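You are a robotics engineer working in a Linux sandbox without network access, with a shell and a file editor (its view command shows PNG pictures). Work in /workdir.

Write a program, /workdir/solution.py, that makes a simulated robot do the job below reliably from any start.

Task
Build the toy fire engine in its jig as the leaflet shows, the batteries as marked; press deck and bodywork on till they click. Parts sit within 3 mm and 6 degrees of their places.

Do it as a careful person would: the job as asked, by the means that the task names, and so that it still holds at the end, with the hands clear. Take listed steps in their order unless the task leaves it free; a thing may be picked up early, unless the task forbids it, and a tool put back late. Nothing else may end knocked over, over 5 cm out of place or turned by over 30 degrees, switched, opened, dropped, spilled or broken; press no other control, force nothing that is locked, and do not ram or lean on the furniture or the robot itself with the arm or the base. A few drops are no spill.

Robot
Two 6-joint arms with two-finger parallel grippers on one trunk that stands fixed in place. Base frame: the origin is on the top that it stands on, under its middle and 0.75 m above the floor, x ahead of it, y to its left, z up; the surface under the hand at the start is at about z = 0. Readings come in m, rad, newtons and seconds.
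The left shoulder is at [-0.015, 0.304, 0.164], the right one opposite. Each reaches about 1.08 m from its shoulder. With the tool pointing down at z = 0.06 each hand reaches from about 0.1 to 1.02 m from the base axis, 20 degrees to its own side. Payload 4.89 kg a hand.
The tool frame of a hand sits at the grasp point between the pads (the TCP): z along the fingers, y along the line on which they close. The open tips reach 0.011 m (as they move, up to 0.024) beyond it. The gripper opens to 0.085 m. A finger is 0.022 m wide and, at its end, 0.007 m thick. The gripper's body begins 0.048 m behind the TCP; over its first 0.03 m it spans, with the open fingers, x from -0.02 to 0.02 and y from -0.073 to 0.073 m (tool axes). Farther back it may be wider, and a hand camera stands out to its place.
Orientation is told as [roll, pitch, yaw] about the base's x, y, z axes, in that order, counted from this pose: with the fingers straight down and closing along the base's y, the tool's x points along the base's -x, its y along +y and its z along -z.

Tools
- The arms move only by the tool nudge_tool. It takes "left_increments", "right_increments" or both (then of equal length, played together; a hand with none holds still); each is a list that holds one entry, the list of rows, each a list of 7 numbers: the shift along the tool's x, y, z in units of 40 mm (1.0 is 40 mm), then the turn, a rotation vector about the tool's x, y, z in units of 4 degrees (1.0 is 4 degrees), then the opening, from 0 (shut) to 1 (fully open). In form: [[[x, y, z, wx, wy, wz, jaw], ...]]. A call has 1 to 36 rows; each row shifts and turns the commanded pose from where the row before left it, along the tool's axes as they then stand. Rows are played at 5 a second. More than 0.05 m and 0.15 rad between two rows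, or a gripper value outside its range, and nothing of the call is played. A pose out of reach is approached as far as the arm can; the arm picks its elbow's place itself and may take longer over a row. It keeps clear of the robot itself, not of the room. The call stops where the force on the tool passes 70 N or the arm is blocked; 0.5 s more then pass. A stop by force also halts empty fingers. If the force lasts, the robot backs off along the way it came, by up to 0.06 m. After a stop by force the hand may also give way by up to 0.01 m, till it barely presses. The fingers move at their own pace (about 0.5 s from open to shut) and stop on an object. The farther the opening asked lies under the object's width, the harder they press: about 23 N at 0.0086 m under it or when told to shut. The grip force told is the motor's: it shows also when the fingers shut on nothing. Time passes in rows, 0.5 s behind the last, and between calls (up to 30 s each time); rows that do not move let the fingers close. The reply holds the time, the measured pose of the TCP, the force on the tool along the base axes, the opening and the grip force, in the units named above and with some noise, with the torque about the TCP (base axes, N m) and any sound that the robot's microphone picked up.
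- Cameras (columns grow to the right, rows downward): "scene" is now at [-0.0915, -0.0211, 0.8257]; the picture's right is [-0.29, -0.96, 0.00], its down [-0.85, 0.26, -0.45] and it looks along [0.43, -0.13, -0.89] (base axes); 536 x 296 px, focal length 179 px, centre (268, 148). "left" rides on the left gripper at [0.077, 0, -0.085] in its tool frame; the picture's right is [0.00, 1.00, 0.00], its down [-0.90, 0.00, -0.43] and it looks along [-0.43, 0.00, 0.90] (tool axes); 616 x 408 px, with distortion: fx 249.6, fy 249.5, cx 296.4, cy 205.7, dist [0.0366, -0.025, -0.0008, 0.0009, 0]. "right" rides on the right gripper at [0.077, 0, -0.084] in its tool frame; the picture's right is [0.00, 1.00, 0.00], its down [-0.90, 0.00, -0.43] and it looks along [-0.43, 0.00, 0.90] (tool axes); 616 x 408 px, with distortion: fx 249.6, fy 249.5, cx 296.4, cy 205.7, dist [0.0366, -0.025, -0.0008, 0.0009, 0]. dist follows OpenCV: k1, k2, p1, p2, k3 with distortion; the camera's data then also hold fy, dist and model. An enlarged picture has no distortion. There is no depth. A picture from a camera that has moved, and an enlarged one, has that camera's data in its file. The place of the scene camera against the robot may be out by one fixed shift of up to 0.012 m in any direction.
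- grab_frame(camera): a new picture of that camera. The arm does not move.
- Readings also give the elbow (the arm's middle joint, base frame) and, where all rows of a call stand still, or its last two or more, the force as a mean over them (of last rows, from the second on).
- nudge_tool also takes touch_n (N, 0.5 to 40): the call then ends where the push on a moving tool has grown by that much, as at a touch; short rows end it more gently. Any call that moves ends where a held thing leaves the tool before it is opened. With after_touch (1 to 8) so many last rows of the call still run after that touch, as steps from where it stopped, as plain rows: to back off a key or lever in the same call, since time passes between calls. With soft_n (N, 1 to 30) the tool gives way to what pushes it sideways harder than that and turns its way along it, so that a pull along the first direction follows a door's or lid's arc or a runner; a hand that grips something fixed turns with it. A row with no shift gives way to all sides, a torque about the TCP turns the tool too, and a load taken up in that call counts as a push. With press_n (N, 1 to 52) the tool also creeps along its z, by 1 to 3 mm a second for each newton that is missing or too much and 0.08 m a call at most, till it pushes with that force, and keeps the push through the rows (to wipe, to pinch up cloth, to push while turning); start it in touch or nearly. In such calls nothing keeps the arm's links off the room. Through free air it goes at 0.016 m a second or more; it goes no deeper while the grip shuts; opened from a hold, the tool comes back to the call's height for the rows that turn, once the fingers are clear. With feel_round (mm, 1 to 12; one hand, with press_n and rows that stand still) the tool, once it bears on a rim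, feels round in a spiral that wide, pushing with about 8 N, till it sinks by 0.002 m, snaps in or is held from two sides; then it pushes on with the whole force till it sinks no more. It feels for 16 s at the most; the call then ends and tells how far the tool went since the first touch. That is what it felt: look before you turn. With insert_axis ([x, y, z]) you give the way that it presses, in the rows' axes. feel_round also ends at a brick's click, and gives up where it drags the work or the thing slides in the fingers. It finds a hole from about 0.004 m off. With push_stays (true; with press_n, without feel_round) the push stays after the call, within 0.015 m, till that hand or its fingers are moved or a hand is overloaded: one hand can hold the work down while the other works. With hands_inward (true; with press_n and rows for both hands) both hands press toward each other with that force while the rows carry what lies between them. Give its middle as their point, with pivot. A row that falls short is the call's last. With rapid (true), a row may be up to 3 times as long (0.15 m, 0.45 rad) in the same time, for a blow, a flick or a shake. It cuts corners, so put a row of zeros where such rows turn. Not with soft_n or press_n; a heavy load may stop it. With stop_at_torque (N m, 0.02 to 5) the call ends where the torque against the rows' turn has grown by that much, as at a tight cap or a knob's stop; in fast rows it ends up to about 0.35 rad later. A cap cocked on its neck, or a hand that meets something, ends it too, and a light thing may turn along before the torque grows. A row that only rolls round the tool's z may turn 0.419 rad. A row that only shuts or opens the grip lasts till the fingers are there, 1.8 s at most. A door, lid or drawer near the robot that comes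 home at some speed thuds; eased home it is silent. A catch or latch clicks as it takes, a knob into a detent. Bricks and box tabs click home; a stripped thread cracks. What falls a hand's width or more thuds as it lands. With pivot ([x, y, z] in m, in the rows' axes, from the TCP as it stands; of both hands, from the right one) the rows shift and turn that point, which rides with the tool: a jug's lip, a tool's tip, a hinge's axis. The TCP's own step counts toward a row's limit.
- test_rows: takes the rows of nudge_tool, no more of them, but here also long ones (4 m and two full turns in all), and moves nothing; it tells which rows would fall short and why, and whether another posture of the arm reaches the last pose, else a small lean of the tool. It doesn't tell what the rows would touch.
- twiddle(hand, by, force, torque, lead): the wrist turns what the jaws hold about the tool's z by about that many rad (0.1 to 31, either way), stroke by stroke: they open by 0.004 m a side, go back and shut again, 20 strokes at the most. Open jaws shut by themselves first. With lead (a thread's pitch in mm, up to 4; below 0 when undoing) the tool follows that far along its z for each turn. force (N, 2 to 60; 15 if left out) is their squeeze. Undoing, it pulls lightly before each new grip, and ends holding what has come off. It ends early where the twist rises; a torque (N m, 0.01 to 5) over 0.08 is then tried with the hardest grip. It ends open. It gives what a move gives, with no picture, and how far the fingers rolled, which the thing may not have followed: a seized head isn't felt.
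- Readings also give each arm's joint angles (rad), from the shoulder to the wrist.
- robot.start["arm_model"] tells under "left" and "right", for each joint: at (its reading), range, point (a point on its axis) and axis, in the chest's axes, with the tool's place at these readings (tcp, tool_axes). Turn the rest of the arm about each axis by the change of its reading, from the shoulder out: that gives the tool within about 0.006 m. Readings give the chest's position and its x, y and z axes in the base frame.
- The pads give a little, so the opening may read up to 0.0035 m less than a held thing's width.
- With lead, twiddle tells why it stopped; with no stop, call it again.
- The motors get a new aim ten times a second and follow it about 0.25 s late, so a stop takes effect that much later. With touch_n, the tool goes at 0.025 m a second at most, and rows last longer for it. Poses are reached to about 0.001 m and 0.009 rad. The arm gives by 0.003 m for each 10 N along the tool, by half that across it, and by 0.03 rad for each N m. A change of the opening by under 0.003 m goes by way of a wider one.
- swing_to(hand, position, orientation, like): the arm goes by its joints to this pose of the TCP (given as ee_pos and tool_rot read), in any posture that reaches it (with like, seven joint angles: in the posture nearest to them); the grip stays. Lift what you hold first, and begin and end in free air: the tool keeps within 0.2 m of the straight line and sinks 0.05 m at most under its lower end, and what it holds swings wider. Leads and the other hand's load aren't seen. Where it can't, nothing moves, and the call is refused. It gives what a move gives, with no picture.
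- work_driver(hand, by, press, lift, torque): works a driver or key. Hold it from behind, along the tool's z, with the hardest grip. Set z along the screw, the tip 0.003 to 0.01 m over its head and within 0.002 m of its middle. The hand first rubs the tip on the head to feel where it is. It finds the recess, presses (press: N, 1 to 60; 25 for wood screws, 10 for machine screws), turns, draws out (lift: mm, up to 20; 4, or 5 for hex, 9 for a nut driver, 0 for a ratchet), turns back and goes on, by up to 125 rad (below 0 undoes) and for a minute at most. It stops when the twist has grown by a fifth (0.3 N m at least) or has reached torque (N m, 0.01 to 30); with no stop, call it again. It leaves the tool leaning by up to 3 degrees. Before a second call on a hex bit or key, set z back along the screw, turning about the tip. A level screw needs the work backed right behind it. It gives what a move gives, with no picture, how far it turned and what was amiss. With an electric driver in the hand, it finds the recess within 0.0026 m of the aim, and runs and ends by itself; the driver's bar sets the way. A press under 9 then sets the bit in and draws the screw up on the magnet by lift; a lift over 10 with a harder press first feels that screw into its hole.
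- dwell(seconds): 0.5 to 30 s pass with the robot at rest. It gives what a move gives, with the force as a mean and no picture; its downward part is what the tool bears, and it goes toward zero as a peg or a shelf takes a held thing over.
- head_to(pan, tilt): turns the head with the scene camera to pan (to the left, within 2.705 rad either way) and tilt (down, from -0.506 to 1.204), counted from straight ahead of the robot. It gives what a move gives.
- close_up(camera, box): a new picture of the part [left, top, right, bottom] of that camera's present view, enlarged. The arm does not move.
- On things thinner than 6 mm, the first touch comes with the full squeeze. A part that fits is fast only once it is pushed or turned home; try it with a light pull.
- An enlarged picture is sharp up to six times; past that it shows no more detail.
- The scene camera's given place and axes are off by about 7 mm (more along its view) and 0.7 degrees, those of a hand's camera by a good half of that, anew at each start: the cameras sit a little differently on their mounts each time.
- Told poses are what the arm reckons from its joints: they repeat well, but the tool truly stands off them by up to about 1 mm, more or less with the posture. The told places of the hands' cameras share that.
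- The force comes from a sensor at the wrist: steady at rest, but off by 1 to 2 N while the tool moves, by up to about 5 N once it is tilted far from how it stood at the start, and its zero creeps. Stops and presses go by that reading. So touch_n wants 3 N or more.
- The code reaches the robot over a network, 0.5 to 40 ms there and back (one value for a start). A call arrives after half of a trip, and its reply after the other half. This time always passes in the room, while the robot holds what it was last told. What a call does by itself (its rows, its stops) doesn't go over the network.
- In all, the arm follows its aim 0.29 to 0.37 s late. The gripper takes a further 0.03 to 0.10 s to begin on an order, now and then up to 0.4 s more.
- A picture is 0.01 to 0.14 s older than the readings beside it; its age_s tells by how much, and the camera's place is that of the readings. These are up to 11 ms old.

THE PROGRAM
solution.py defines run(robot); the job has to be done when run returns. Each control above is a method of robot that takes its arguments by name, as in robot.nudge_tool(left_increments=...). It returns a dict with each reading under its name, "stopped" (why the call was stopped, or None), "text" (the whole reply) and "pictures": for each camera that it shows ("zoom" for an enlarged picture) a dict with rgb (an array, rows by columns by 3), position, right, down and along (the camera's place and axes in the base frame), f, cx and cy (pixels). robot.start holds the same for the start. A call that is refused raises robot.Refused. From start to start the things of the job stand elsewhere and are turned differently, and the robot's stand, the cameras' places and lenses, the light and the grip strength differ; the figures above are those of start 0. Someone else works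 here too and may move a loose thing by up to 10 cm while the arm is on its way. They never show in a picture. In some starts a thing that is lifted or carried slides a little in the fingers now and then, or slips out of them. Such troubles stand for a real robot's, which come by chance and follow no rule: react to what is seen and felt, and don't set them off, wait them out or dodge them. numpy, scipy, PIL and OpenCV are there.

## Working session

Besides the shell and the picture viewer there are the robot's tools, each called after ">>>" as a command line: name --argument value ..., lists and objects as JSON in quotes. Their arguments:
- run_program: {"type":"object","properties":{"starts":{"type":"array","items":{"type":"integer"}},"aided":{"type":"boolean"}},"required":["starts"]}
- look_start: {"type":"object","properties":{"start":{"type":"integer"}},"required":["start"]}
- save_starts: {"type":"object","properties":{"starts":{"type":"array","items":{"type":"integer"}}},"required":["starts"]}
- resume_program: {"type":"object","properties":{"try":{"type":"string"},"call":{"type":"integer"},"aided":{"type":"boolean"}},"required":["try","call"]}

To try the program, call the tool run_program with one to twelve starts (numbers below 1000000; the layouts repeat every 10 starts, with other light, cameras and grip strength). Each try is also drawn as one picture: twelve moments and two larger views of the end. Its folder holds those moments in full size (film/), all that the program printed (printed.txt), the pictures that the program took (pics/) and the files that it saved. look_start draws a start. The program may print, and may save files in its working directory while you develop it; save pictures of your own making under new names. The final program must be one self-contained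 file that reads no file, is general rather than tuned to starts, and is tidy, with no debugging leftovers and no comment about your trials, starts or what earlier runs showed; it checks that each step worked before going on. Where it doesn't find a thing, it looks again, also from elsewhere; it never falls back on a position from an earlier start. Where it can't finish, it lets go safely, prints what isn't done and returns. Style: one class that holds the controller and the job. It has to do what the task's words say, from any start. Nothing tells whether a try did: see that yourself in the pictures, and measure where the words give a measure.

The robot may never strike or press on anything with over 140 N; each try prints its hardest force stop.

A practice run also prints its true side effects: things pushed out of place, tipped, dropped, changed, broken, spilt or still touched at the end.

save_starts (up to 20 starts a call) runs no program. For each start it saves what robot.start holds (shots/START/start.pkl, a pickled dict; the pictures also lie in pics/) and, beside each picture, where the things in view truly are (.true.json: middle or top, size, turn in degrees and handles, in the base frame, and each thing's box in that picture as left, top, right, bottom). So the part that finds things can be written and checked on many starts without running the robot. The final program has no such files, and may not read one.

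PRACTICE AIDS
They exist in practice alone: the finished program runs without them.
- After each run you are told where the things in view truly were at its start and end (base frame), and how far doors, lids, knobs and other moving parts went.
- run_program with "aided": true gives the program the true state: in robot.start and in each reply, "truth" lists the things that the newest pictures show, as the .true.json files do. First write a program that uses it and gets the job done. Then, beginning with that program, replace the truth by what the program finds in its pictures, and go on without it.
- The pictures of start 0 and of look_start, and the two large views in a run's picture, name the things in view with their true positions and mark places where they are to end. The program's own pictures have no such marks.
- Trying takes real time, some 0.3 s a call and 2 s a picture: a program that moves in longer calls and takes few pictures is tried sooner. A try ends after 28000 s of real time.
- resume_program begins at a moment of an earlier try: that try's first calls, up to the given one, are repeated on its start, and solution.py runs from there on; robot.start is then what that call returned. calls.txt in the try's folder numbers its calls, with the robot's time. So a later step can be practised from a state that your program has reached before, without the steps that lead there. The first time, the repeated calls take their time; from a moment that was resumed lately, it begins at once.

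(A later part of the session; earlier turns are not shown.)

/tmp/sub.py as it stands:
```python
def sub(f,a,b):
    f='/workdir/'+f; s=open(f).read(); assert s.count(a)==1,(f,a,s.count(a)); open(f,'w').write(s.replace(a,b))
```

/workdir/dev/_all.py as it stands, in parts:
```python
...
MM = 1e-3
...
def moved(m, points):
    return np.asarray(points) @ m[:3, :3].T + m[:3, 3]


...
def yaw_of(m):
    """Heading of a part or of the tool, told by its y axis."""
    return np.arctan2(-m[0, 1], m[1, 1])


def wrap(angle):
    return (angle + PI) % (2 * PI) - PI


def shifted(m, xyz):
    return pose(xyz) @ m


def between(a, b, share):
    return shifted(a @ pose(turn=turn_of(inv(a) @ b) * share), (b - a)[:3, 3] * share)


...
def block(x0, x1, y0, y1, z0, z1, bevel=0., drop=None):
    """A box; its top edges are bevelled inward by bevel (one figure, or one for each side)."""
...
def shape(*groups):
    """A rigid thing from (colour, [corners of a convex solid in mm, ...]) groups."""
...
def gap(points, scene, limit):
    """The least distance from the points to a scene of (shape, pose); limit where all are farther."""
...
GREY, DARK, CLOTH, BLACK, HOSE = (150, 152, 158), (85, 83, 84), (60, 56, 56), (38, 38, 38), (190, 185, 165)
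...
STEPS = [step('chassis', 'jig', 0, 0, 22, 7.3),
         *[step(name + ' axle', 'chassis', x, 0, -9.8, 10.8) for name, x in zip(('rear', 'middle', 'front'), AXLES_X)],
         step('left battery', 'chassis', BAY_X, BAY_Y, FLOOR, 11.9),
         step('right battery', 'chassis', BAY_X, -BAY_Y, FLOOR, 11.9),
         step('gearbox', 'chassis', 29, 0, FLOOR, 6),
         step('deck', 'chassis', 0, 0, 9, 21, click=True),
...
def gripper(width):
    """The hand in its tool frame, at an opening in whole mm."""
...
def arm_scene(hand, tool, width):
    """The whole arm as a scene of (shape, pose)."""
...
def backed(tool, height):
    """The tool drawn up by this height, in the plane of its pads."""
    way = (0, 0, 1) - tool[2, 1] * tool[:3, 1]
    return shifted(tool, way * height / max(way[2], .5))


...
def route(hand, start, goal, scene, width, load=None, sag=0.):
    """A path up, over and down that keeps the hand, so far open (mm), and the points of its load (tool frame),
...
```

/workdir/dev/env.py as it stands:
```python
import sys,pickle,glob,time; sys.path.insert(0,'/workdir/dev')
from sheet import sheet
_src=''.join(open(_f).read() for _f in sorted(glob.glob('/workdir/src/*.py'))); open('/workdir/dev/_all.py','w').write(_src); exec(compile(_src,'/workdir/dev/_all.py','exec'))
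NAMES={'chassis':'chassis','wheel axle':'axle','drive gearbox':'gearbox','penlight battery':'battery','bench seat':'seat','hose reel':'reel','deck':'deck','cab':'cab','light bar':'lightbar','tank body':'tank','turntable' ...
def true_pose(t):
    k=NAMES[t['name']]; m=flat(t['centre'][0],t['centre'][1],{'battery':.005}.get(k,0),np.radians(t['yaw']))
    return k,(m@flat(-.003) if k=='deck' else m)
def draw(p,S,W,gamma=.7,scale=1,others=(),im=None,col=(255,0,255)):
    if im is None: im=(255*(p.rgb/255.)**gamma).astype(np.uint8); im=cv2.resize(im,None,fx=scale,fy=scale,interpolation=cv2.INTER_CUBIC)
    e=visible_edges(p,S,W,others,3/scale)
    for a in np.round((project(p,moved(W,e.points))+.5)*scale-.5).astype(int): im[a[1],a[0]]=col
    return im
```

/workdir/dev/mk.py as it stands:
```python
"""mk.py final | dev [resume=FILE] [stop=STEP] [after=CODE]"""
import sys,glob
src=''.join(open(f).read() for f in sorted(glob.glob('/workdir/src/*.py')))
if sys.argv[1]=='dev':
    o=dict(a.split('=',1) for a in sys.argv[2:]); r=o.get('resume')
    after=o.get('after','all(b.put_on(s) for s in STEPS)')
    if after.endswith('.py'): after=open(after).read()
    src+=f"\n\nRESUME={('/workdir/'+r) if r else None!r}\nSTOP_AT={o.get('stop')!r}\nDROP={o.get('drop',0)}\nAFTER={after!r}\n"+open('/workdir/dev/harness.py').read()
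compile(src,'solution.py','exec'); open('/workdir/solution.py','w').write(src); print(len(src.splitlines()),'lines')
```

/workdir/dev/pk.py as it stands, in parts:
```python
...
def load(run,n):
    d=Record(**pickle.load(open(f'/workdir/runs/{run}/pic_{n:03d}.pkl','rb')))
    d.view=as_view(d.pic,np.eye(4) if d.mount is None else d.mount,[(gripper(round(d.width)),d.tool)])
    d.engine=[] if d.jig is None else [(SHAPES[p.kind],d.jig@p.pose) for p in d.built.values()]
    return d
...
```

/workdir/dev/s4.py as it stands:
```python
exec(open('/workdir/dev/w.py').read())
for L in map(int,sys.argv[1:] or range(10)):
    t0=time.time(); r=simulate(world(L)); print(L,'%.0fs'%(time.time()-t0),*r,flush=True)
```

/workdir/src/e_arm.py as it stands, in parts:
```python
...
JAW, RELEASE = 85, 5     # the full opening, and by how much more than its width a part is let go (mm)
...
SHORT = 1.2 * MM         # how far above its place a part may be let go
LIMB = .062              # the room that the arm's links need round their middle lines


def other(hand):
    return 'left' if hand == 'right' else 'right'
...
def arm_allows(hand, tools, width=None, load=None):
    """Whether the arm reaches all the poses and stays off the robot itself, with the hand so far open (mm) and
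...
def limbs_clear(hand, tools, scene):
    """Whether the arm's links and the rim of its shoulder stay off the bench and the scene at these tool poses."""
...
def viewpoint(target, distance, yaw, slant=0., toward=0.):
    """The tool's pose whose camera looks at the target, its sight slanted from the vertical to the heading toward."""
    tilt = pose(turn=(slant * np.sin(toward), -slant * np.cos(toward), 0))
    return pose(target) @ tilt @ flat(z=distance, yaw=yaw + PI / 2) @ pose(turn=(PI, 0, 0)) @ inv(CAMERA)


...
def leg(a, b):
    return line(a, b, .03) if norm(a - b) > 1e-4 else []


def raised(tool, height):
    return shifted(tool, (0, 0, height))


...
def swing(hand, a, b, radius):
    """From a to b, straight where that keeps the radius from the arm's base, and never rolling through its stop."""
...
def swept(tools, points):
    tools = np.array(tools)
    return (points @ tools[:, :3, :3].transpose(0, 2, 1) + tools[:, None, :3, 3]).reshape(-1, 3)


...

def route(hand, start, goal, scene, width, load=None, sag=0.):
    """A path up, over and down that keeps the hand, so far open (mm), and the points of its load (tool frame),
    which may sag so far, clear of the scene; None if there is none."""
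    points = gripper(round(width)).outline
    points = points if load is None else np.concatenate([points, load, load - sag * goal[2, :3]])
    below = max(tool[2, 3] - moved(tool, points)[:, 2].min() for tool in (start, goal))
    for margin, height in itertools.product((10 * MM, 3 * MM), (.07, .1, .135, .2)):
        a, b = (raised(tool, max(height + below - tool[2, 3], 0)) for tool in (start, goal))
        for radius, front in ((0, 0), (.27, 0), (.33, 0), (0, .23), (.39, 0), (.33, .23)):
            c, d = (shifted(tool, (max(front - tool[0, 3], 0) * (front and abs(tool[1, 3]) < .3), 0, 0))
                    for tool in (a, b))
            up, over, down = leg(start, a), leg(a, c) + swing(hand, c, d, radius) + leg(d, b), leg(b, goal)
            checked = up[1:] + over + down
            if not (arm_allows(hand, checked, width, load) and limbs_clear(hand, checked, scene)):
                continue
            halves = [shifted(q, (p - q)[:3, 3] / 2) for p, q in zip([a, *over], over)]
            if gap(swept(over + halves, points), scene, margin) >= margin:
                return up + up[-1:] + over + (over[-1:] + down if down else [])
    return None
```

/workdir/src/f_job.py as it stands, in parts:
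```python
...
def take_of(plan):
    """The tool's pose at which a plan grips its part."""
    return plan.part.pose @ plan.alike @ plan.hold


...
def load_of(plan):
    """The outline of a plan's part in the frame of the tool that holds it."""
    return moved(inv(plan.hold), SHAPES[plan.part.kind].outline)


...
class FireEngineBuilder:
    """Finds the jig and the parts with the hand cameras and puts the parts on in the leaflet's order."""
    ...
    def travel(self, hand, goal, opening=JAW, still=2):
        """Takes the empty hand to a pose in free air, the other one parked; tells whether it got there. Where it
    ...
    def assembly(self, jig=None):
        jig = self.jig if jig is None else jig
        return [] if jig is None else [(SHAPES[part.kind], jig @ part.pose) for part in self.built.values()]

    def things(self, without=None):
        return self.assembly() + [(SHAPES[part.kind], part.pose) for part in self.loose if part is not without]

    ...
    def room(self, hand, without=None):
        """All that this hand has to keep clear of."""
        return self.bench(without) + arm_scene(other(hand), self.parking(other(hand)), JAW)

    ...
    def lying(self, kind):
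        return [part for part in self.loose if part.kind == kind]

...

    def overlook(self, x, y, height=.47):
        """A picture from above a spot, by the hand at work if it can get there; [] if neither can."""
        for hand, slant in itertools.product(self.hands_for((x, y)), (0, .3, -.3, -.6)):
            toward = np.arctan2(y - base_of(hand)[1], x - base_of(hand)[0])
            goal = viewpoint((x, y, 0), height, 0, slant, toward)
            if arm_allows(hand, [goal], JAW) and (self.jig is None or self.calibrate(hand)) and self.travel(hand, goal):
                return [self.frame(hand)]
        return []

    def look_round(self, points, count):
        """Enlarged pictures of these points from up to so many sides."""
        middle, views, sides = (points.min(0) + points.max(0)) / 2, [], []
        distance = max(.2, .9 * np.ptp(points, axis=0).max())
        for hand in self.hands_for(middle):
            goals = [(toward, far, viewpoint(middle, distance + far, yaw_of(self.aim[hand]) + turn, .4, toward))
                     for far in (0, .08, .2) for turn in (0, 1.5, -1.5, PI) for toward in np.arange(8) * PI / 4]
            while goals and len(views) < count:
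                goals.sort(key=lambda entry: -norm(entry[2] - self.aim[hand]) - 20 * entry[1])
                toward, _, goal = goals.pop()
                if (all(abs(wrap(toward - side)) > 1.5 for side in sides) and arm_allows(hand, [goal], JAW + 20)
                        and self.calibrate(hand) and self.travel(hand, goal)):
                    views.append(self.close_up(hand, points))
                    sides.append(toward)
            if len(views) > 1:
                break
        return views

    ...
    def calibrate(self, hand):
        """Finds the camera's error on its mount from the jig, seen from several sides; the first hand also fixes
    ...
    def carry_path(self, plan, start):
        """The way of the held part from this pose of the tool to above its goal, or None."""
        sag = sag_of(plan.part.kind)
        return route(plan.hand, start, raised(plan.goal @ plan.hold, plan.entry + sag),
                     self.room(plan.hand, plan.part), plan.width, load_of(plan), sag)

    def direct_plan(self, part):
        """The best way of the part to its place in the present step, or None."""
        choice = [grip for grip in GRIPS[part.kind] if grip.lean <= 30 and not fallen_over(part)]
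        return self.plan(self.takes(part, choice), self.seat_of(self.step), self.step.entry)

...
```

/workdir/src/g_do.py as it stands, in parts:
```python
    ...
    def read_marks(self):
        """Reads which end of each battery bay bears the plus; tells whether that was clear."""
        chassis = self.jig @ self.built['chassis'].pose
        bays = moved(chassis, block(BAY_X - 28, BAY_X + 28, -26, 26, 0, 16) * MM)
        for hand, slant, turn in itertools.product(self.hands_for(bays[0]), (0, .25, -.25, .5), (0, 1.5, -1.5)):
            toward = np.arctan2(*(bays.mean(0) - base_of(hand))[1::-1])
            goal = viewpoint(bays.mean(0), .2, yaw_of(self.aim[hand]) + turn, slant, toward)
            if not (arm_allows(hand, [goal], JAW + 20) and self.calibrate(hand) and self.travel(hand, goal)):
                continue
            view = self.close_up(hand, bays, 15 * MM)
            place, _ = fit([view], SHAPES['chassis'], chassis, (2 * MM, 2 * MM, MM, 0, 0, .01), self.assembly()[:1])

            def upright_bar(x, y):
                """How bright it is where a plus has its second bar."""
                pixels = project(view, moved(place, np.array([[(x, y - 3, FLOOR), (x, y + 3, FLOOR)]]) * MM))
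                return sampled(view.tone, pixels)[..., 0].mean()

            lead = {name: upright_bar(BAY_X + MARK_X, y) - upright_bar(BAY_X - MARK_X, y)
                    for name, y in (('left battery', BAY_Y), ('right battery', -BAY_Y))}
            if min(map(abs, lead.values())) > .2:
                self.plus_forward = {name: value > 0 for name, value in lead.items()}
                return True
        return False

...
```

View /tmp/m.png

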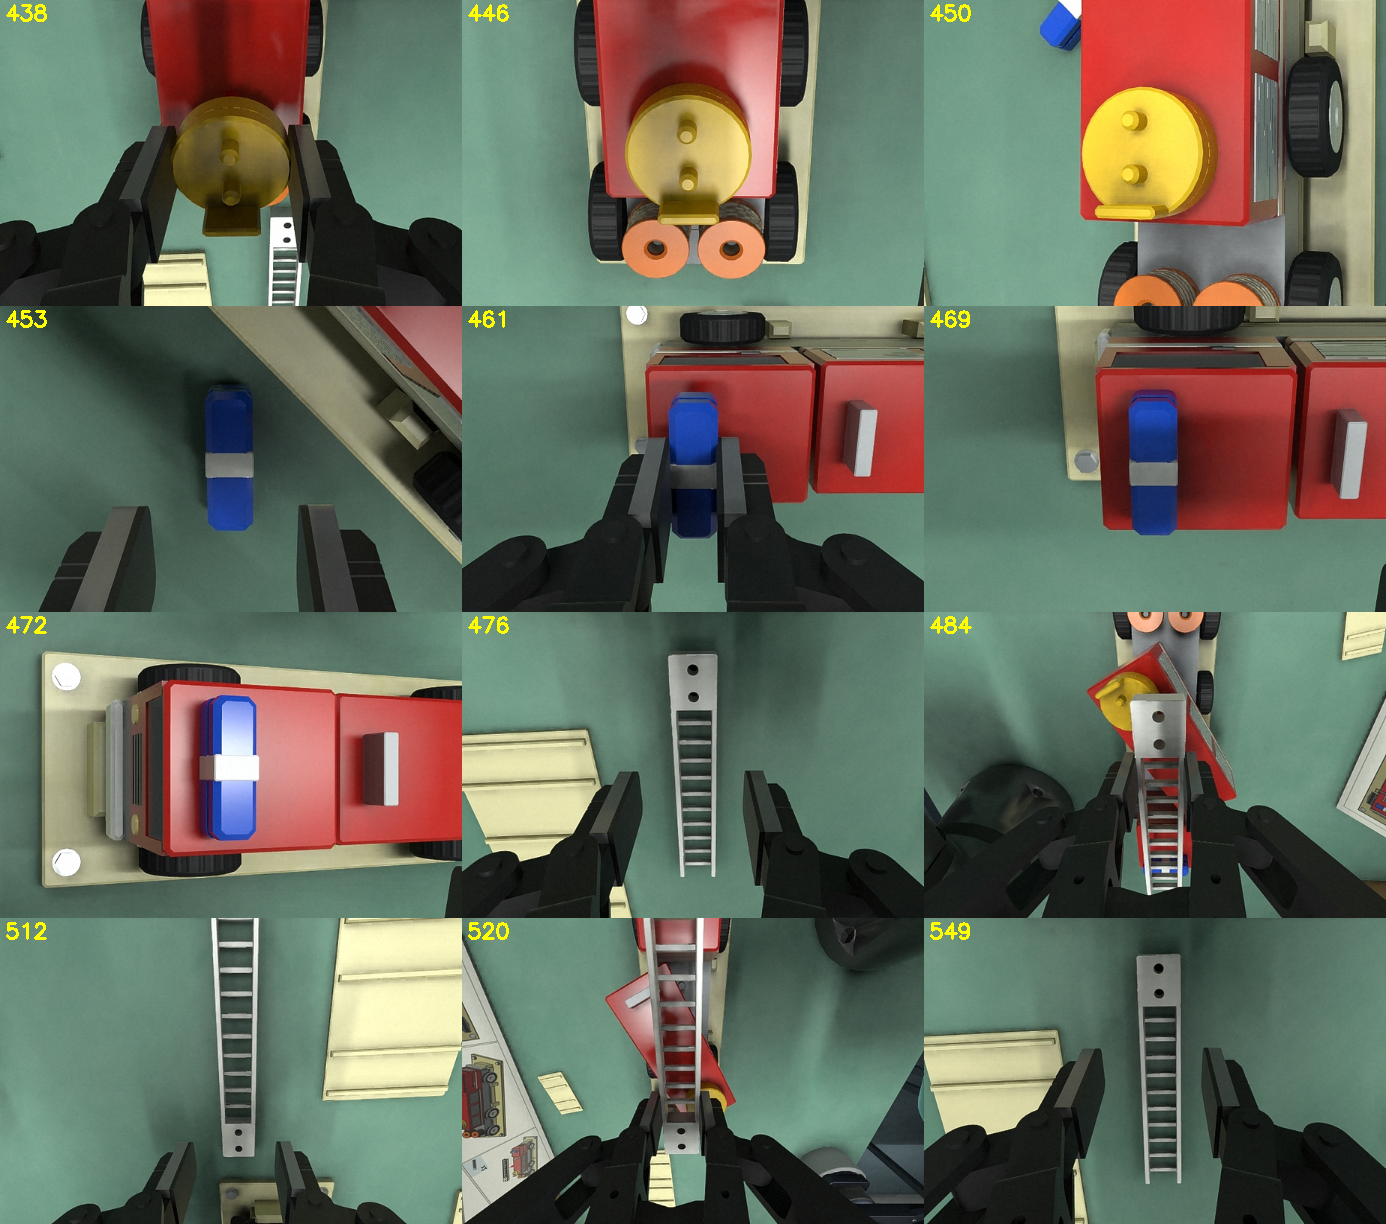

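```bash
cd /workdir && export OMP_NUM_THREADS=1 OPENBLAS_NUM_THREADS=1; cat dev/w.py; cat > /tmp/t1.py <<'E'
import glob,pickle
exec(''.join(open(f).read() for f in sorted(glob.glob('/workdir/src/*.py'))))
d=pickle.load(open('/workdir/runs/026_start138/state_429.pkl','rb'))
b=FireEngineBuilder.__new__(FireEngineBuilder); vars(b).update(d); b.step=STEPS[-1]
plan=b.direct_plan(b.lying('ladder')[0])
start=b.aim['right']; goal=backed(take_of(plan),plan.rise)
path=route('right',start,goal,b.room('right'),85)
for p in path:
    print(np.round(p[:3,3]/MM), round(np.degrees(yaw_of(p))), [round(gap(moved(p,gripper(w).outline),b.assembly(),.05)/MM,1) for w in (85,42)])
E
python /tmp/t1.py
```

```text
exec(open('/workdir/dev/env.py').read())
def world(L):
    fx,bare,tr,jig=pickle.load(open(f'/workdir/dev/world{L}.pkl','rb'))
    b=FireEngineBuilder(Record(start={h+k:[0,0,0] for h in SIDE for k in('_ee_pos','_tool_rot')})); b.jig=flat(*jig[:2,3],0,yaw_of(jig))
    b.fixed=shape((GREY,[s.corners/MM for s in fx.solids if abs(s.corners[:,2].max()-.045)>1e-4]))
    for (k,_,_),W in tr.items():
        if not any(p.kind==k and norm(p.pose[:2,3]-W[:2,3])<.01 for p in b.loose): b.loose.append(Record(kind=k,pose=W,barred=[],sure=True))
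    b.active='right' if jig[1,3]<0 else 'left'; b.mount={b.active:flat()}; b.plus_forward={'left battery':True,'right battery':False}
    b.vacant=cv2.morphologyEx((bare|footprint(b.things())).astype(np.uint8),cv2.MORPH_CLOSE,np.ones((9,9)))>0
    return b
def tag(pl):
    lean=np.degrees(np.arccos(-take_of(pl)[2,2]))
    return f"{pl.hand[0].upper()}{pl.cost:.1f}"+(f"/{lean:.0f}d" if lean>1 else '')+(f"/g{pl.room/MM:.0f}" if pl.room<.005 else '')
def simulate(b):
    out=[]; ok=True
    def relay(p,st):
        pl=b.relay_plan(p,st)
        if pl: out.append(f"[{p.kind[:3]}>{tag(pl)}]"); p.pose=pl.goal; b.active=pl.hand; b.mount[pl.hand]=flat()
        else: out.append(f"[{p.kind[:3]}>none]")
        return pl
    for p in b.loose:
        st=[s for s in STEPS if s.kind==p.kind][0]
        if not b.at_turn(st).direct_plan(p): relay(p,st)
    for st in STEPS:
        b.step=st; P=[p for p in b.loose if p.kind==st.kind]
        opts=[pl for p in P for pl in [b.direct_plan(p)] if pl]
        if not opts:
            for p in P:
                if relay(p,st): opts=[pl for pl in [b.direct_plan(p)] if pl]; break
        if opts:
            pl=min(opts,key=lambda o:o.cost); p=pl.part; b.active=pl.hand; b.mount[pl.hand]=flat(); out.append(st.kind[:3]+':'+tag(pl))
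        else: p=P[0]; out.append(f"{st.kind[:3]}:NONE{np.round(p.pose[:2,3],2)}"); ok=False
        b.loose=[q for q in b.loose if q is not p]; b.built[st.name]=Record(kind=st.kind,pose=b.seat_of(st,flat()))
    return ok,' '.join(out)
[ 336. -427.  195.] 1 [50.0, np.float64(50.0)]
[ 363. -427.  195.] 1 [50.0, np.float64(50.0)]
[ 390. -428.  195.] 1 [50.0, 50.0]
[ 390. -405.  190.] 7 [50.0, 50.0]
[ 388. -383.  184.] 12 [50.0, 50.0]
[ 385. -361.  179.] 18 [50.0, 50.0]
[ 380. -339.  173.] 23 [50.0, 50.0]
[ 374. -318.  168.] 28 [50.0, np.float64(50.0)]
[ 366. -297.  162.] 34 [np.float64(50.0), np.float64(50.0)]
[ 357. -276.  157.] 39 [np.float64(50.0), np.float64(50.0)]
[ 347. -256.  151.] 44 [np.float64(43.6), np.float64(38.9)]
[ 335. -237.  146.] 50 [np.float64(27.6), np.float64(23.3)]
[ 322. -219.  141.] 55 [np.float64(18.5), np.float64(9.2)]
[ 308. -202.  135.] 60 [np.float64(18.7), np.float64(2.2)]
[ 292. -186.  130.] 65 [np.float64(30.1), np.float64(10.5)]
[ 276. -170.  124.] 70 [np.float64(18.0), np.float64(10.9)]
[ 259. -155.  119.] 76 [np.float64(24.3), np.float64(22.4)]
[ 253. -123.  113.] 81 [np.float64(31.8), np.float64(24.4)]
[247. -86. 108.] 86 [np.float64(50.0), np.float64(50.0)]
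[239. -46. 103.] 90 [50.0, 50.0]
[239. -46. 103.] 90 [50.0, 50.0]
[239. -46.  94.] 90 [50.0, 50.0]
```

```bash
cd /workdir && export OMP_NUM_THREADS=1 OPENBLAS_NUM_THREADS=1; cat dev/env.py; (python dev/s4.py 0 1 2 3 4 > /tmp/old_a.txt &  python dev/s4.py 5 6 7 8 9 > /tmp/old_b.txt; wait); cat /tmp/old_a.txt /tmp/old_b.txt
PYTHONPATH=/tmp python - <<'E'
from sub import sub
s=open('/workdir/src/e_arm.py').read()
i=s.index('def route(')
s=s[:i]+'''def route(hand, start, goal, scene, width, load=STROKE.outline, sag=0.):
    """A path up, over and down that keeps the hand, so far open (mm), and the points of its load (tool frame),
    which may sag so far, well clear of the scene, or else as clear as can be; None if there is none."""
    points = np.concatenate([gripper(round(width)).outline, load, load - sag * goal[2, :3]])
    below = max(tool[2, 3] - moved(tool, points)[:, 2].min() for tool in (start, goal))
    path, widest = None, 3 * MM
    for height in (.07, .1, .135, .2):
        a, b = (raised(tool, max(height + below - tool[2, 3], 0)) for tool in (start, goal))
        for radius, front in ((0, 0), (.27, 0), (.33, 0), (0, .23), (.39, 0), (.33, .23)):
            c, d = (shifted(tool, (max(front - tool[0, 3], 0) * (front and abs(tool[1, 3]) < .3), 0, 0))
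                    for tool in (a, b))
            up, over, down = leg(start, a), leg(a, c) + swing(hand, c, d, radius) + leg(d, b), leg(b, goal)
            checked = up[1:] + over + down
            if not (arm_allows(hand, checked, width, load) and limbs_clear(hand, checked, scene)):
                continue
            tools = [between(q, p, third / 3) for p, q in zip([a, *over], over) for third in range(3)]
            room = gap(swept(tools, points), scene, WELL_CLEAR)
            if room > widest:
                path, widest = up + up[-1:] + over + (over[-1:] + down if down else []), room + MM
            if widest >= WELL_CLEAR:
                return path
    return path
'''
open('/workdir/src/e_arm.py','w').write(s)
sub('src/e_arm.py', """LIMB = .062              # the room that the arm's links need round their middle lines
""", """LIMB = .062              # the room that the arm's links need round their middle lines
WELL_CLEAR = .015        # the room that the hand likes to have on its way
STROKE = shape((BLACK, [block(-11, 11, -50, 50, 0, 25)]))       # what the fingertips pass through as they move
""")
sub('src/f_job.py', """    def overlook(self, x, y, height=.47):""", """    def take_stand(self, hand, goal):
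        \"\"\"Takes the open hand to a viewpoint if it has room there; tells whether it got there.\"\"\"
        return (arm_allows(hand, [goal], JAW + 20)
                and gap(moved(goal, gripper(JAW).outline), self.room(hand), WELL_CLEAR) >= WELL_CLEAR
                and (self.jig is None or self.calibrate(hand)) and self.travel(hand, goal))

    def overlook(self, x, y, height=.47):""")
sub('src/f_job.py', """            goal = viewpoint((x, y, 0), height, 0, slant, toward)
            if arm_allows(hand, [goal], JAW) and (self.jig is None or self.calibrate(hand)) and self.travel(hand, goal):
""", """            if self.take_stand(hand, viewpoint((x, y, 0), height, 0, slant, toward)):
""")
sub('src/f_job.py', """                if (all(abs(wrap(toward - side)) > 1.5 for side in sides) and arm_allows(hand, [goal], JAW + 20)
                        and self.calibrate(hand) and self.travel(hand, goal)):
""", """                if all(abs(wrap(toward - side)) > 1.5 for side in sides) and self.take_stand(hand, goal):
""")
sub('src/g_do.py', """            goal = viewpoint(bays.mean(0), .2, yaw_of(self.aim[hand]) + turn, slant, toward)
            if not (arm_allows(hand, [goal], JAW + 20) and self.calibrate(hand) and self.travel(hand, goal)):
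""", """            if not self.take_stand(hand, viewpoint(bays.mean(0), .2, yaw_of(self.aim[hand]) + turn, slant, toward)):
""")
E
python /tmp/t1.py;  (python dev/s4.py 0 1 2 3 4 > /tmp/new_a.txt &  python dev/s4.py 5 6 7 8 9 > /tmp/new_b.txt; wait); cat /tmp/new_a.txt /tmp/new_b.txt
```

```text
import sys,pickle,glob,time; sys.path.insert(0,'/workdir/dev')
from sheet import sheet
_src=''.join(open(_f).read() for _f in sorted(glob.glob('/workdir/src/*.py'))); open('/workdir/dev/_all.py','w').write(_src); exec(compile(_src,'/workdir/dev/_all.py','exec'))
NAMES={'chassis':'chassis','wheel axle':'axle','drive gearbox':'gearbox','penlight battery':'battery','bench seat':'seat','hose reel':'reel','deck':'deck','cab':'cab','light bar':'lightbar','tank body':'tank','turntable':'turntable','ladder':'ladder'}
def true_pose(t):
    k=NAMES[t['name']]; m=flat(t['centre'][0],t['centre'][1],{'battery':.005}.get(k,0),np.radians(t['yaw']))
    return k,(m@flat(-.003) if k=='deck' else m)
def draw(p,S,W,gamma=.7,scale=1,others=(),im=None,col=(255,0,255)):
    if im is None: im=(255*(p.rgb/255.)**gamma).astype(np.uint8); im=cv2.resize(im,None,fx=scale,fy=scale,interpolation=cv2.INTER_CUBIC)
    e=visible_edges(p,S,W,others,3/scale)
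    for a in np.round((project(p,moved(W,e.points))+.5)*scale-.5).astype(int): im[a[1],a[0]]=col
    return im
0 5s True [dec>R3.2/20d] cha:R0.9 axl:R0.2 axl:R0.3 axl:R0.2 bat:R0.4 bat:R0.4 gea:L3.3 dec:R2.3 ree:R0.1 ree:R0.1 sea:R0.6 tan:R0.6 cab:R0.6 tur:R0.4 lig:R0.3 lad:R0.4
1 10s True [ree>R2.3/10d] [lig>L4.4/10d] cha:L0.2 axl:L0.1 axl:L0.4 axl:R2.0 bat:R0.4 bat:R0.4 gea:R1.0 dec:R0.9 ree:R0.1 ree:R0.2 sea:R0.6 tan:R0.6 cab:R0.8 tur:R0.5 lig:R0.8 lad:R0.4
2 6s True cha:R0.9/10d axl:R0.2 axl:R0.4 axl:R0.9 bat:R0.6 bat:R1.7/10d gea:R0.7 dec:R0.7 ree:R0.3 ree:R0.9/10d sea:R1.7 tan:R0.2 cab:R0.1 tur:R1.7/10d/g5 lig:R0.3 lad:R0.1
3 18s True [ree>L6.3/30d/g5] cha:L3.3/20d axl:L0.2 axl:L0.2 axl:L1.4/15d bat:L0.3 bat:L0.5 gea:L0.2 dec:L2.1/20d ree:L0.1 ree:L1.2/10d sea:L3.8/20d tan:L0.2 cab:R3.5 tur:R0.8 lig:R0.5 lad:R0.2
4 4s True cha:R0.8 axl:R0.3 axl:R0.4 axl:R0.3 bat:R0.4 bat:R0.4 gea:R0.8 dec:R0.6 ree:R0.1 ree:L3.3 sea:R2.2 tan:R1.5/10d cab:R0.5 tur:R0.4 lig:R0.2 lad:R0.4
5 5s True cha:R5.2/10d axl:R0.9 axl:L1.7 axl:L0.4 bat:L0.3 bat:L0.5 gea:L4.1/20d/g4 dec:L0.6 ree:L0.1 ree:L0.3 sea:L0.5 tan:L0.2 cab:L2.2/20d tur:L1.3/10d lig:L0.5 lad:L0.2
6 18s True [lad>R9.9/40d/g4] cha:R1.0 axl:R0.2 axl:R0.3 axl:R0.3 bat:R0.5 bat:R0.4 gea:R3.3/10d/g1 dec:R0.9 ree:R0.1 ree:R3.5/20d/g2 sea:R0.5 tan:R0.7 cab:R2.4/20d tur:R0.4 lig:R0.2 lad:R2.7/20d
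7 9s True [sea>R3.9/20d/g2] [dec>R0.9/10d] cha:R2.7/20d axl:R0.3 axl:R0.3 axl:R0.2 bat:R1.1 [bat>R0.5] bat:R4.9/30d gea:R1.2 dec:R1.6 ree:R0.2 ree:R1.8/10d sea:R0.3 tan:R0.9/10d cab:R0.5 tur:R0.8 lig:R0.3 lad:R3.4/20d
8 8s True [lad>L3.2] cha:L0.7 axl:L0.3 axl:L0.3 axl:R1.8 bat:R0.5 bat:R0.3 gea:R1.6 dec:R1.6/10d ree:R0.1 ree:R0.1 sea:L4.4/10d tan:R2.0 cab:R0.2 tur:R0.3 lig:R2.1/10d/g3 lad:R0.6
9 5s True [cha>L3.3] cha:R2.3 axl:R0.4 axl:R0.4 axl:R0.7 bat:R0.7 bat:R1.7/10d gea:R0.3 dec:R0.1 ree:R0.4 ree:R1.6/10d sea:R1.5/10d tan:R0.1 cab:R0.7 tur:R0.5 lig:R0.3 lad:R0.6
[ 337. -427.  195.] 1 [50.0, np.float64(50.0)]
[ 365. -427.  195.] 1 [50.0, 50.0]
[ 393. -428.  195.] 1 [50.0, 50.0]
[ 422. -429.  195.] 1 [50.0, 50.0]
[ 450. -429.  195.] 1 [50.0, 50.0]
[ 450. -403.  190.] 7 [50.0, 50.0]
[ 448. -377.  186.] 12 [50.0, 50.0]
[ 444. -350.  181.] 18 [50.0, 50.0]
[ 438. -325.  176.] 23 [50.0, 50.0]
[ 431. -299.  171.] 28 [50.0, 50.0]
[ 422. -274.  167.] 34 [50.0, 50.0]
[ 411. -250.  162.] 39 [50.0, 50.0]
[ 399. -227.  157.] 44 [50.0, 50.0]
[ 385. -204.  152.] 50 [np.float64(50.0), np.float64(50.0)]
[ 370. -183.  148.] 55 [np.float64(50.0), np.float64(50.0)]
[ 353. -162.  143.] 60 [np.float64(50.0), np.float64(50.0)]
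[ 335. -143.  138.] 65 [50.0, np.float64(49.7)]
[ 315. -125.  133.] 70 [np.float64(50.0), np.float64(48.8)]
[ 295. -108.  129.] 76 [np.float64(50.0), np.float64(46.1)]
[273. -93. 124.] 81 [np.float64(50.0), np.float64(50.0)]
[250. -80. 119.] 86 [50.0, 50.0]
[239. -46. 115.] 90 [50.0, 50.0]
[239. -46. 115.] 90 [50.0, 50.0]
[239. -46.  94.] 90 [50.0, 50.0]
0 5s True [dec>R3.2/20d] cha:R0.9 axl:R0.2 axl:R0.3 axl:R0.2 bat:R0.4 bat:R0.4 gea:L3.3 dec:R2.3 ree:R0.1 ree:R0.1 sea:R0.6 tan:R0.6 cab:R0.6 tur:R0.4 lig:R0.3 lad:R0.4
1 9s True [ree>R2.3/10d] [lig>L4.4/10d] cha:L0.2 axl:L0.1 axl:L0.4 axl:R2.0 bat:R0.4 bat:R0.4 gea:R1.0 dec:R0.9 ree:R0.1 ree:R0.2 sea:R0.6 tan:R0.6 cab:R0.8 tur:R0.5 lig:R0.8 lad:R0.4
2 5s True cha:R0.9/10d axl:R0.2 axl:R0.4 axl:R0.9 bat:R0.6 bat:R1.7/10d gea:R0.7 dec:R0.7 ree:R0.3 ree:R0.9/10d sea:R1.7 tan:R0.2 cab:R0.1 tur:R1.7/10d/g5 lig:R0.3 lad:R0.1
3 15s True [ree>L6.3/30d/g5] cha:L3.3/20d axl:L0.2 axl:L0.2 axl:L1.4/15d bat:L0.3 bat:L0.5 gea:L0.2 dec:L2.1/20d ree:L0.1 ree:L1.2/10d sea:L3.8/20d tan:L0.2 cab:R3.5 tur:R0.8 lig:R0.5 lad:R0.2
4 4s True cha:R0.8 axl:R0.3 axl:R0.4 axl:R0.3 bat:R0.4 bat:R0.4 gea:R0.8 dec:R0.6 ree:R0.1 ree:L3.3 sea:R2.2 tan:R1.5/10d cab:R0.5 tur:R0.4 lig:R0.2 lad:R0.4
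5 5s True cha:R5.2/10d axl:R0.9 axl:L1.7 axl:L0.4 bat:L0.3 bat:L0.5 gea:L4.1/20d/g4 dec:L0.6 ree:L0.1 ree:L0.3 sea:L0.5 tan:L0.2 cab:L2.2/20d tur:L1.3/10d lig:L0.5 lad:L0.2
6 12s True [lad>R9.9/40d/g4] cha:R1.0 axl:R0.2 axl:R0.3 axl:R0.3 bat:R0.5 bat:R0.4 gea:R3.3/10d/g1 dec:R0.9 ree:R0.1 ree:R3.5/20d/g2 sea:R0.5 tan:R0.7 cab:R2.4/20d tur:R0.4 lig:R0.2 lad:R2.7/20d
7 8s True [sea>R3.9/20d/g2] [dec>R0.9/10d] cha:R2.7/20d axl:R0.3 axl:R0.3 axl:R0.2 bat:R1.1 [bat>R0.5] bat:R4.9/30d gea:R1.2 dec:R1.6 ree:R0.2 ree:R1.8/10d sea:R0.3 tan:R0.9/10d cab:R0.5 tur:R0.8 lig:R0.3 lad:R3.4/20d
8 7s True [lad>L3.2] cha:L0.7 axl:L0.3 axl:L0.3 axl:R1.8 bat:R0.5 bat:R0.3 gea:R1.6 dec:R1.6/10d ree:R0.1 ree:R0.1 sea:L4.4/10d tan:R2.0 cab:R0.2 tur:R0.3 lig:R2.1/10d/g3 lad:R0.6
9 5s True [cha>L3.3] cha:R2.3 axl:R0.4 axl:R0.4 axl:R0.7 bat:R0.7 bat:R1.7/10d gea:R0.3 dec:R0.1 ree:R0.4 ree:R1.6/10d sea:R1.5/10d tan:R0.1 cab:R0.7 tur:R0.5 lig:R0.3 lad:R0.6
```

```bash
cd /workdir && python dev/mk.py dev; grep -n -B3 -A3 "pick failed ladder" runs/026_start138/log.txt | cut -c1-330 | head -24; grep -B14 -A3 "put back deck" runs/026_start138/log.txt | cut -c1-200
```

```text
2012 lines
67-   fit 52 engine d [3.9, -0.4, -4.2] [-0.4, 0.2, -0.1] q 0.64
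68-  calibrate left True [0.5, -3.6, -4.9] [-0.1, 0.15, -0.43] (274.7,-279.3,0.0 y-89.8)
69-53 test_rows left hand would fall short: row 11, 12 (row 11: the arm would meet the other arm; short by 0.024 m and 0.0 rad; no clear posture reaches the last pose from here; it does with the tool turned by [-0.244, -0.105, 0.0] rad about the base axes)
70:pick failed ladder 53
71-  PICK ladder left cost 1.0 lean 10 room 6.0 at (111.4,-271.8,0.0 y112.5) goal (240.0,-6.0,0.0 y90.0) tilt 0 w 26
72-55 t108.0 nudge l 7  (125.8,-305.9,95.1 y-67.8) F [-0.3, 0.3, 0.5] w42.4 g0 
73-56 close_up left
--
75-   rec 56 seat (194.8,-242.7,0.0 y90.6) -> (198.1,-241.0,0.0 y89.7) q 0.43
76-   TRUE loose ladder [-1.6, 0.5, -0.3] yaw -0.3 tilt 0
77-57 test_rows left hand would fall short: row 1, 2, 3 (row 1: the arm would meet the robot's body; short by 0.01 m and 0.0 rad; no clear posture reaches the last pose from here; it does with the tool turned by [-0.105, 0.244, -0.052] rad about the base axes)
78:pick failed ladder 57
79-  PICK ladder left cost 2.2 lean 20 room 6.0 at (112.9,-270.3,0.2 y112.3) goal (240.0,-6.0,0.0 y90.0) tilt 0 w 26
80-59 t112.1 nudge l 4  (125.6,-301.3,95.8 y-67.8) F [-0.4, 0.2, 0.4] w42.4 g0 
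81-60 close_up left
233 close_up right
   rec 233 deck (148.4,-623.8,0.0 y134.0) -> (148.4,-623.3,0.4 y133.9) q 0.56
   TRUE loose deck [-1.1, 0.1, 0.1] yaw 0.1 tilt 0
235 t347.9 nudge r 2  (148.0,-621.7,62.6 y-46.0) F [0.3, 0.3, 0.5] w72.0 g0 
236 t350.3 nudge r 3 {'touch_n': 4} (147.4,-621.9,24.8 y-46.0) F [-0.1, 0.4, 0.9] w72.0 g0 
237 t351.3 nudge r 1  (147.4,-621.9,24.8 y-46.0) F [-0.2, 0.3, 0.9] w58.8 g0 
238 t352.4 nudge r 1  (147.4,-621.9,24.9 y-46.0) F [-0.4, 0.3, 0.5] w56.0 g42 
240 t359.1 nudge r 30  (275.2,-279.3,114.5 y90.6) F [0.3, 7.4, 6.3] w56.0 g42 
241 close_up right
   fit 241 deck d [0.7, 0.0, 0.0] [-0.0, -0.0, -0.0] q 0.08
   fit 241 deck d [0.3, 0.0, -2.3] [0.0, -14.0, -0.3] q 0.26
   fit 241 deck d [-0.1, 0.0, -9.5] [0.0, -4.4, -0.0] q 0.08
   fit 241 deck d [0.3, 0.0, 1.5] [0.0, 3.7, 0.1] q 0.14
   TRUE held deck [-1.3, 0.3, -0.5] yaw 0.4 tilt 18
put back deck 241
242 t365.5 nudge r 27  (145.9,-627.4,55.8 y-45.3) F [3.6, -12.9, 4.4] w56.0 g42 
243 t367.4 nudge r 21 {'touch_n': 4} (144.5,-626.8,46.6 y-44.5) F [-3.6, -2.7, -3.1] w56.0 g41 stopped in row 7 (right hand): TOUCH
244 t369.3 nudge r 1  (144.2,-627.0,46.5 y-44.4) F [0.1, -0.3, 0.1] w61.2 g0 
```

```bash
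cd /workdir && export OMP_NUM_THREADS=1 OPENBLAS_NUM_THREADS=1; python - <<'E'
import cv2,numpy as np,pickle
ims=[cv2.imread('runs/025_start138/pics/273_zoom.png'),pickle.load(open('runs/026_start138/pic_241.pkl','rb'))['pic']['rgb'][...,::-1]]
cv2.imwrite('/tmp/m.png',np.hstack(ims))
E
grep -A26 "put back deck" runs/026_start138/log.txt | cut -c1-200 | tail -23; ls runs/026_start138/state*
```

```text
245 t370.8 nudge r 4  (145.9,-626.9,113.6 y-45.2) F [0.6, 0.1, 0.3] w61.2 g0 
  PICK deck right cost 1.8 lean 10 room 6.0 at (148.4,-623.3,0.4 y133.9) goal (274.8,-279.6,31.0 y-89.6) tilt 0 w 56
247 t377.3 nudge r 29  (148.0,-621.6,91.9 y133.1) F [0.3, -0.1, 0.3] w72.4 g0 
248 close_up right
   rec 248 deck (148.4,-623.3,0.4 y133.9) -> (146.9,-629.4,0.6 y136.5) q 0.64
   TRUE loose deck [-0.0, -0.4, -0.1] yaw -0.5 tilt 0
250 t378.5 nudge r 2  (145.6,-627.1,63.4 y136.3) F [-0.1, -0.2, 0.8] w72.4 g0 
251 t380.9 nudge r 3 {'touch_n': 4} (145.8,-627.6,25.8 y136.3) F [0.8, 0.3, 0.8] w72.4 g0 
252 t382.0 nudge r 1  (145.8,-627.5,25.8 y136.3) F [0.6, 0.3, 0.8] w59.2 g0 
253 t383.0 nudge r 1  (145.8,-627.5,25.9 y136.3) F [-0.4, 1.6, 3.6] w56.0 g39 
255 t389.7 nudge r 30  (276.3,-281.9,113.6 y-89.8) F [0.3, -0.2, -1.3] w56.0 g39 
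256 close_up right
   fit 256 deck d [-0.7, -0.0, -0.0] [0.0, 0.5, 0.0] q 0.47
   fit 256 deck d [0.3, -0.1, -0.6] [-0.0, 0.3, 0.2] q 0.49
   fit 256 deck d [-0.0, -0.1, -0.5] [-0.0, 0.3, 0.2] q 0.53
   fit 256 deck d [0.1, -0.1, -0.5] [-0.0, 0.3, 0.2] q 0.52
   fit 256 engine d [-0.0, 0.0, 0.0] [0.0, 0.0, 0.0] q 0.00
   TRUE held deck [0.2, -0.3, -0.8] yaw -0.2 tilt 0
257 t392.5 nudge r 3 {'touch_n': 6} (275.6,-281.8,81.1 y-89.8) F [-0.1, 0.2, -1.2] w56.0 g39 
258 t395.2 nudge r 10 {'touch_n': 5} (275.8,-282.1,62.6 y-89.8) F [-0.2, 0.2, -0.8] w56.0 g39 
259 t398.3 nudge r 20 {'touch_n': 3} (275.9,-282.1,57.9 y-89.8) F [-0.4, -0.5, 0.9] w56.0 g39 stopped in row 13 (right hand): TOUCH
260 t399.9 nudge r 13 {'touch_n': 5} (275.3,-282.0,56.9 y-89.8) F [0.0, -1.0, -0.8] w56.0 g39 heard: snap | stopped in row 6 (right hand): TOUCH
  SET deck True [0.4, -0.4, 0.6] calls 4
runs/026_start138/state_036.pkl
runs/026_start138/state_070.pkl
runs/026_start138/state_095.pkl
runs/026_start138/state_117.pkl
runs/026_start138/state_139.pkl
runs/026_start138/state_161.pkl
runs/026_start138/state_186.pkl
runs/026_start138/state_208.pkl
runs/026_start138/state_230.pkl
runs/026_start138/state_268.pkl
runs/026_start138/state_290.pkl
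runs/026_start138/state_312.pkl
runs/026_start138/state_339.pkl
runs/026_start138/state_362.pkl
runs/026_start138/state_384.pkl
runs/026_start138/state_407.pkl
runs/026_start138/state_429.pkl
```

View /tmp/m.png

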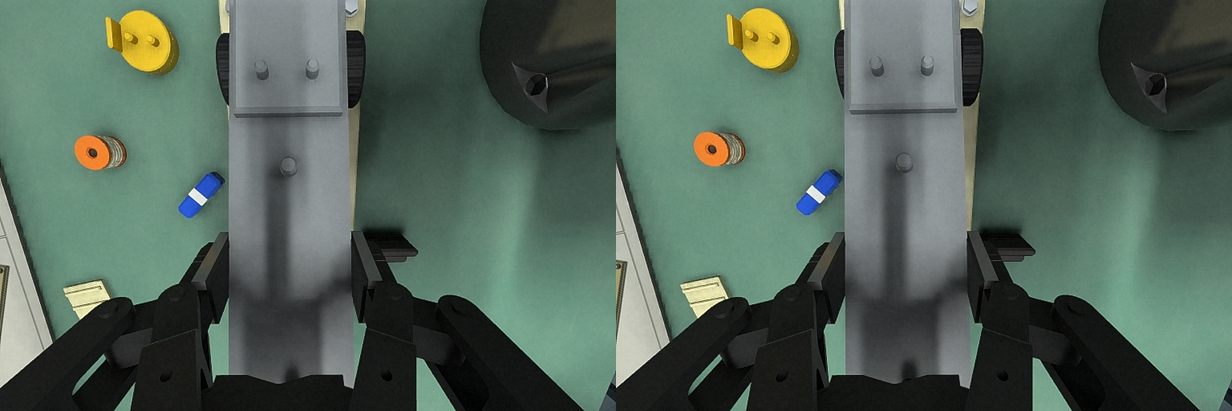

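```bash
cd /workdir && export OMP_NUM_THREADS=1 OPENBLAS_NUM_THREADS=1; cat > /tmp/t2.py <<'E'
import glob,pickle,sys
exec(''.join(open(f).read() for f in sorted(glob.glob(f'/workdir/{sys.argv[1]}/*.py'))))
d=pickle.load(open('/workdir/runs/026_start138/state_230.pkl','rb'))
b=FireEngineBuilder.__new__(FireEngineBuilder); vars(b).update(d); b.step=STEPS[7]
plan=b.direct_plan(b.lying('deck')[0])
path=b.carry_path(plan,take_of(plan)); load=load_of(plan)
print(plan.cost,np.round(inv(plan.hold)[:3,3]/MM))
for p in path:
    sc=arm_scene('right',p,56)[:4]
    print(np.round(p[:3,3]/MM), round(np.degrees(yaw_of(p))), [int(gap(moved(p,load),[s],.1)/MM) for s in sc], int(gap(moved(p,load),b.things(plan.part),.1)/MM))
E
python /tmp/t2.py src_bak5
```

```text
1.5748683353949393 [-6.  0. 24.]
[ 147. -622.   51.] -46 [13, 82, 92, 100] 94
[ 147. -622.   77.] -46 [25, 65, 75, 100] 94
[ 147. -622.  103.] -46 [25, 48, 58, 100] 98
[ 147. -622.  130.] -46 [25, 35, 45, 100] 100
[ 147. -622.  130.] -46 [25, 35, 45, 100] 100
[ 157. -645.  130.] -46 [50, 55, 62, 100] 100
[ 166. -668.  130.] -46 [74, 78, 79, 100] 100
[ 190. -657.  130.] -38 [75, 81, 86, 100] 97
[ 212. -643.  130.] -31 [76, 85, 90, 100] 73
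[ 233. -627.  130.] -23 [79, 88, 94, 100] 57
[ 252. -610.  130.] -16 [82, 89, 100, 100] 47
[ 269. -590.  130.] -8 [86, 92, 100, 100] 50
[ 285. -569.  130.] -1 [88, 96, 100, 100] 46
[ 298. -547.  130.] 7 [91, 100, 100, 100] 48
[ 309. -524.  130.] 15 [93, 100, 100, 100] 53
[ 318. -499.  130.] 22 [98, 100, 100, 100] 55
[ 325. -474.  130.] 30 [100, 100, 100, 100] 61
[ 329. -448.  130.] 37 [100, 100, 100, 100] 54
[ 330. -422.  130.] 45 [100, 100, 100, 100] 50
[ 329. -396.  130.] 52 [100, 100, 100, 100] 49
[ 325. -370.  130.] 60 [100, 100, 100, 100] 50
[ 319. -345.  130.] 68 [100, 100, 100, 100] 50
[ 311. -320.  130.] 75 [100, 100, 100, 100] 49
[ 300. -297.  130.] 83 [100, 100, 100, 100] 49
[ 287. -274.  130.] 90 [100, 100, 100, 100] 49
[ 275. -282.  130.] 90 [100, 100, 100, 100] 49
[ 275. -282.  130.] 90 [100, 100, 100, 100] 49
[ 275. -282.  112.] 90 [100, 100, 100, 100] 31
```

```bash
cd /workdir && cat runs/0{1,2}*/printed.txt 2>/dev/null | grep "^slid" | awk '{print}' | python -c "
import sys,re
for l in sys.stdin:
    v=[float(x) for x in re.findall(r'-?\d+\.\d+',l)]
    if len(v)==6 and (abs(v[2])>2 or max(map(abs,v[3:]))>2): print(l.strip())
" | sort | uniq | head -40; grep -h "TRUE held" runs/0{1,2}*/log.txt | awk '$3!="axle" && $3!="battery" && $NF>3' | sort | uniq -c | head -20
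```

```text
slid cab 421 [0.3, 0.1, -3.7] [-0.0, -0.7, -0.1]
slid chassis 101 [0.7, 0.4, -2.2] [0.0, -3.4, -0.5]
slid chassis 67 [0.4, -0.3, -5.3] [-0.0, -2.1, 0.1]
slid deck 257 [-1.1, 0.2, -3.6] [-0.0, 4.5, -0.3]
slid deck 310 [-0.3, -0.5, -2.1] [-0.0, 1.6, 0.0]
slid front axle 117 [0.5, 0.5, -7.4] [0.4, 0.0, 0.1]
slid front axle 121 [0.4, -0.2, -6.4] [0.4, 0.0, -0.3]
slid gearbox 192 [1.2, -0.5, 4.1] [0.0, -6.3, -0.0]
slid gearbox 204 [-2.1, 0.4, 0.1] [-0.0, 8.0, -0.0]
slid gearbox 270 [1.6, -0.0, -6.9] [0.0, -2.9, -0.3]
slid ladder 435 [-1.3, 0.0, -10.2] [0.0, 8.5, -0.0]
slid ladder 485 [-0.6, -0.2, -4.1] [-0.0, 3.8, -0.1]
slid ladder 530 [-1.7, 0.8, -11.0] [-0.1, 8.6, 0.5]
slid ladder 542 [-0.2, 0.0, -3.8] [-0.0, 3.1, 0.2]
slid left reel 240 [-0.1, 2.9, -3.0] [2.7, -0.2, -0.0]
slid left reel 250 [-0.4, 3.5, -3.3] [2.3, -0.4, 0.0]
slid left reel 327 [-0.5, 0.0, -2.6] [-0.0, -0.1, 0.0]
slid left reel 339 [0.8, 0.1, -4.6] [0.0, 0.1, -0.0]
slid lightbar 379 [1.7, 0.4, -0.5] [-0.2, -14.1, -0.2]
slid lightbar 519 [0.1, -0.1, -3.3] [-0.0, 0.0, 0.0]
slid middle axle 182 [0.0, -0.3, -4.4] [-0.4, 0.0, -0.1]
slid rear axle 110 [-0.3, -0.1, -6.6] [-0.4, -0.0, 0.2]
slid rear axle 82 [-0.2, -0.4, -5.7] [-0.4, 0.0, -0.0]
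slid rear axle 89 [0.2, 0.2, -7.3] [0.4, 0.0, -0.1]
slid right reel 272 [-0.1, 2.0, -1.3] [2.5, 0.0, 0.0]
slid right reel 283 [-0.1, 1.9, -0.9] [3.2, 0.0, 0.0]
slid seat 326 [-0.2, -0.0, -10.9] [0.0, 0.1, 0.1]
slid seat 400 [-0.1, -0.1, -2.7] [-0.0, 0.1, -0.0]
slid tank 403 [0.4, -0.3, -4.2] [0.0, 0.4, 0.2]
      1    TRUE held deck [-0.6, -0.2, -0.6] yaw 0.1 tilt 9
      1    TRUE held deck [-0.8, 0.0, -4.1] yaw -0.1 tilt 5
      1    TRUE held deck [-1.3, 0.3, -0.5] yaw 0.4 tilt 18
      1    TRUE held deck [-1.7, -0.4, -0.7] yaw 0.7 tilt 18
      1    TRUE held deck [5.6, 0.9, -2.5] yaw 7.2 tilt 6
      1    TRUE held gearbox [-0.2, -0.8, -1.6] yaw 0.7 tilt 10
      1    TRUE held gearbox [-0.5, 0.8, 1.0] yaw 0.8 tilt 8
      1    TRUE held ladder [-0.2, -0.3, -4.9] yaw -0.3 tilt 4
      1    TRUE held ladder [-0.5, -0.8, -11.5] yaw 0.1 tilt 9
      1    TRUE held ladder [1.0, 0.5, -11.0] yaw 0.6 tilt 9
      1    TRUE held turntable [-0.2, -0.4, -9.9] yaw -11.2 tilt 179
      1    TRUE held turntable [0.4, 0.0, -10.7] yaw -10.4 tilt 178
      1    TRUE held turntable [0.8, -0.7, -10.6] yaw -10.6 tilt 179
      1    TRUE held(tool axes) axle [-1.1, 0.9, -0.2] yaw 0.1 tilt 15
      1    TRUE held(tool axes) battery [0.4, 0.1, -0.4] yaw 0.4 tilt 11
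      1    TRUE held(tool axes) battery [0.5, 0.5, -1.0] yaw 0.3 tilt 9
      1    TRUE held(tool axes) battery [0.6, -0.6, -0.6] yaw 0.1 tilt 11
      1    TRUE held(tool axes) battery [0.7, 0.2, 0.1] yaw -0.3 tilt 10
```

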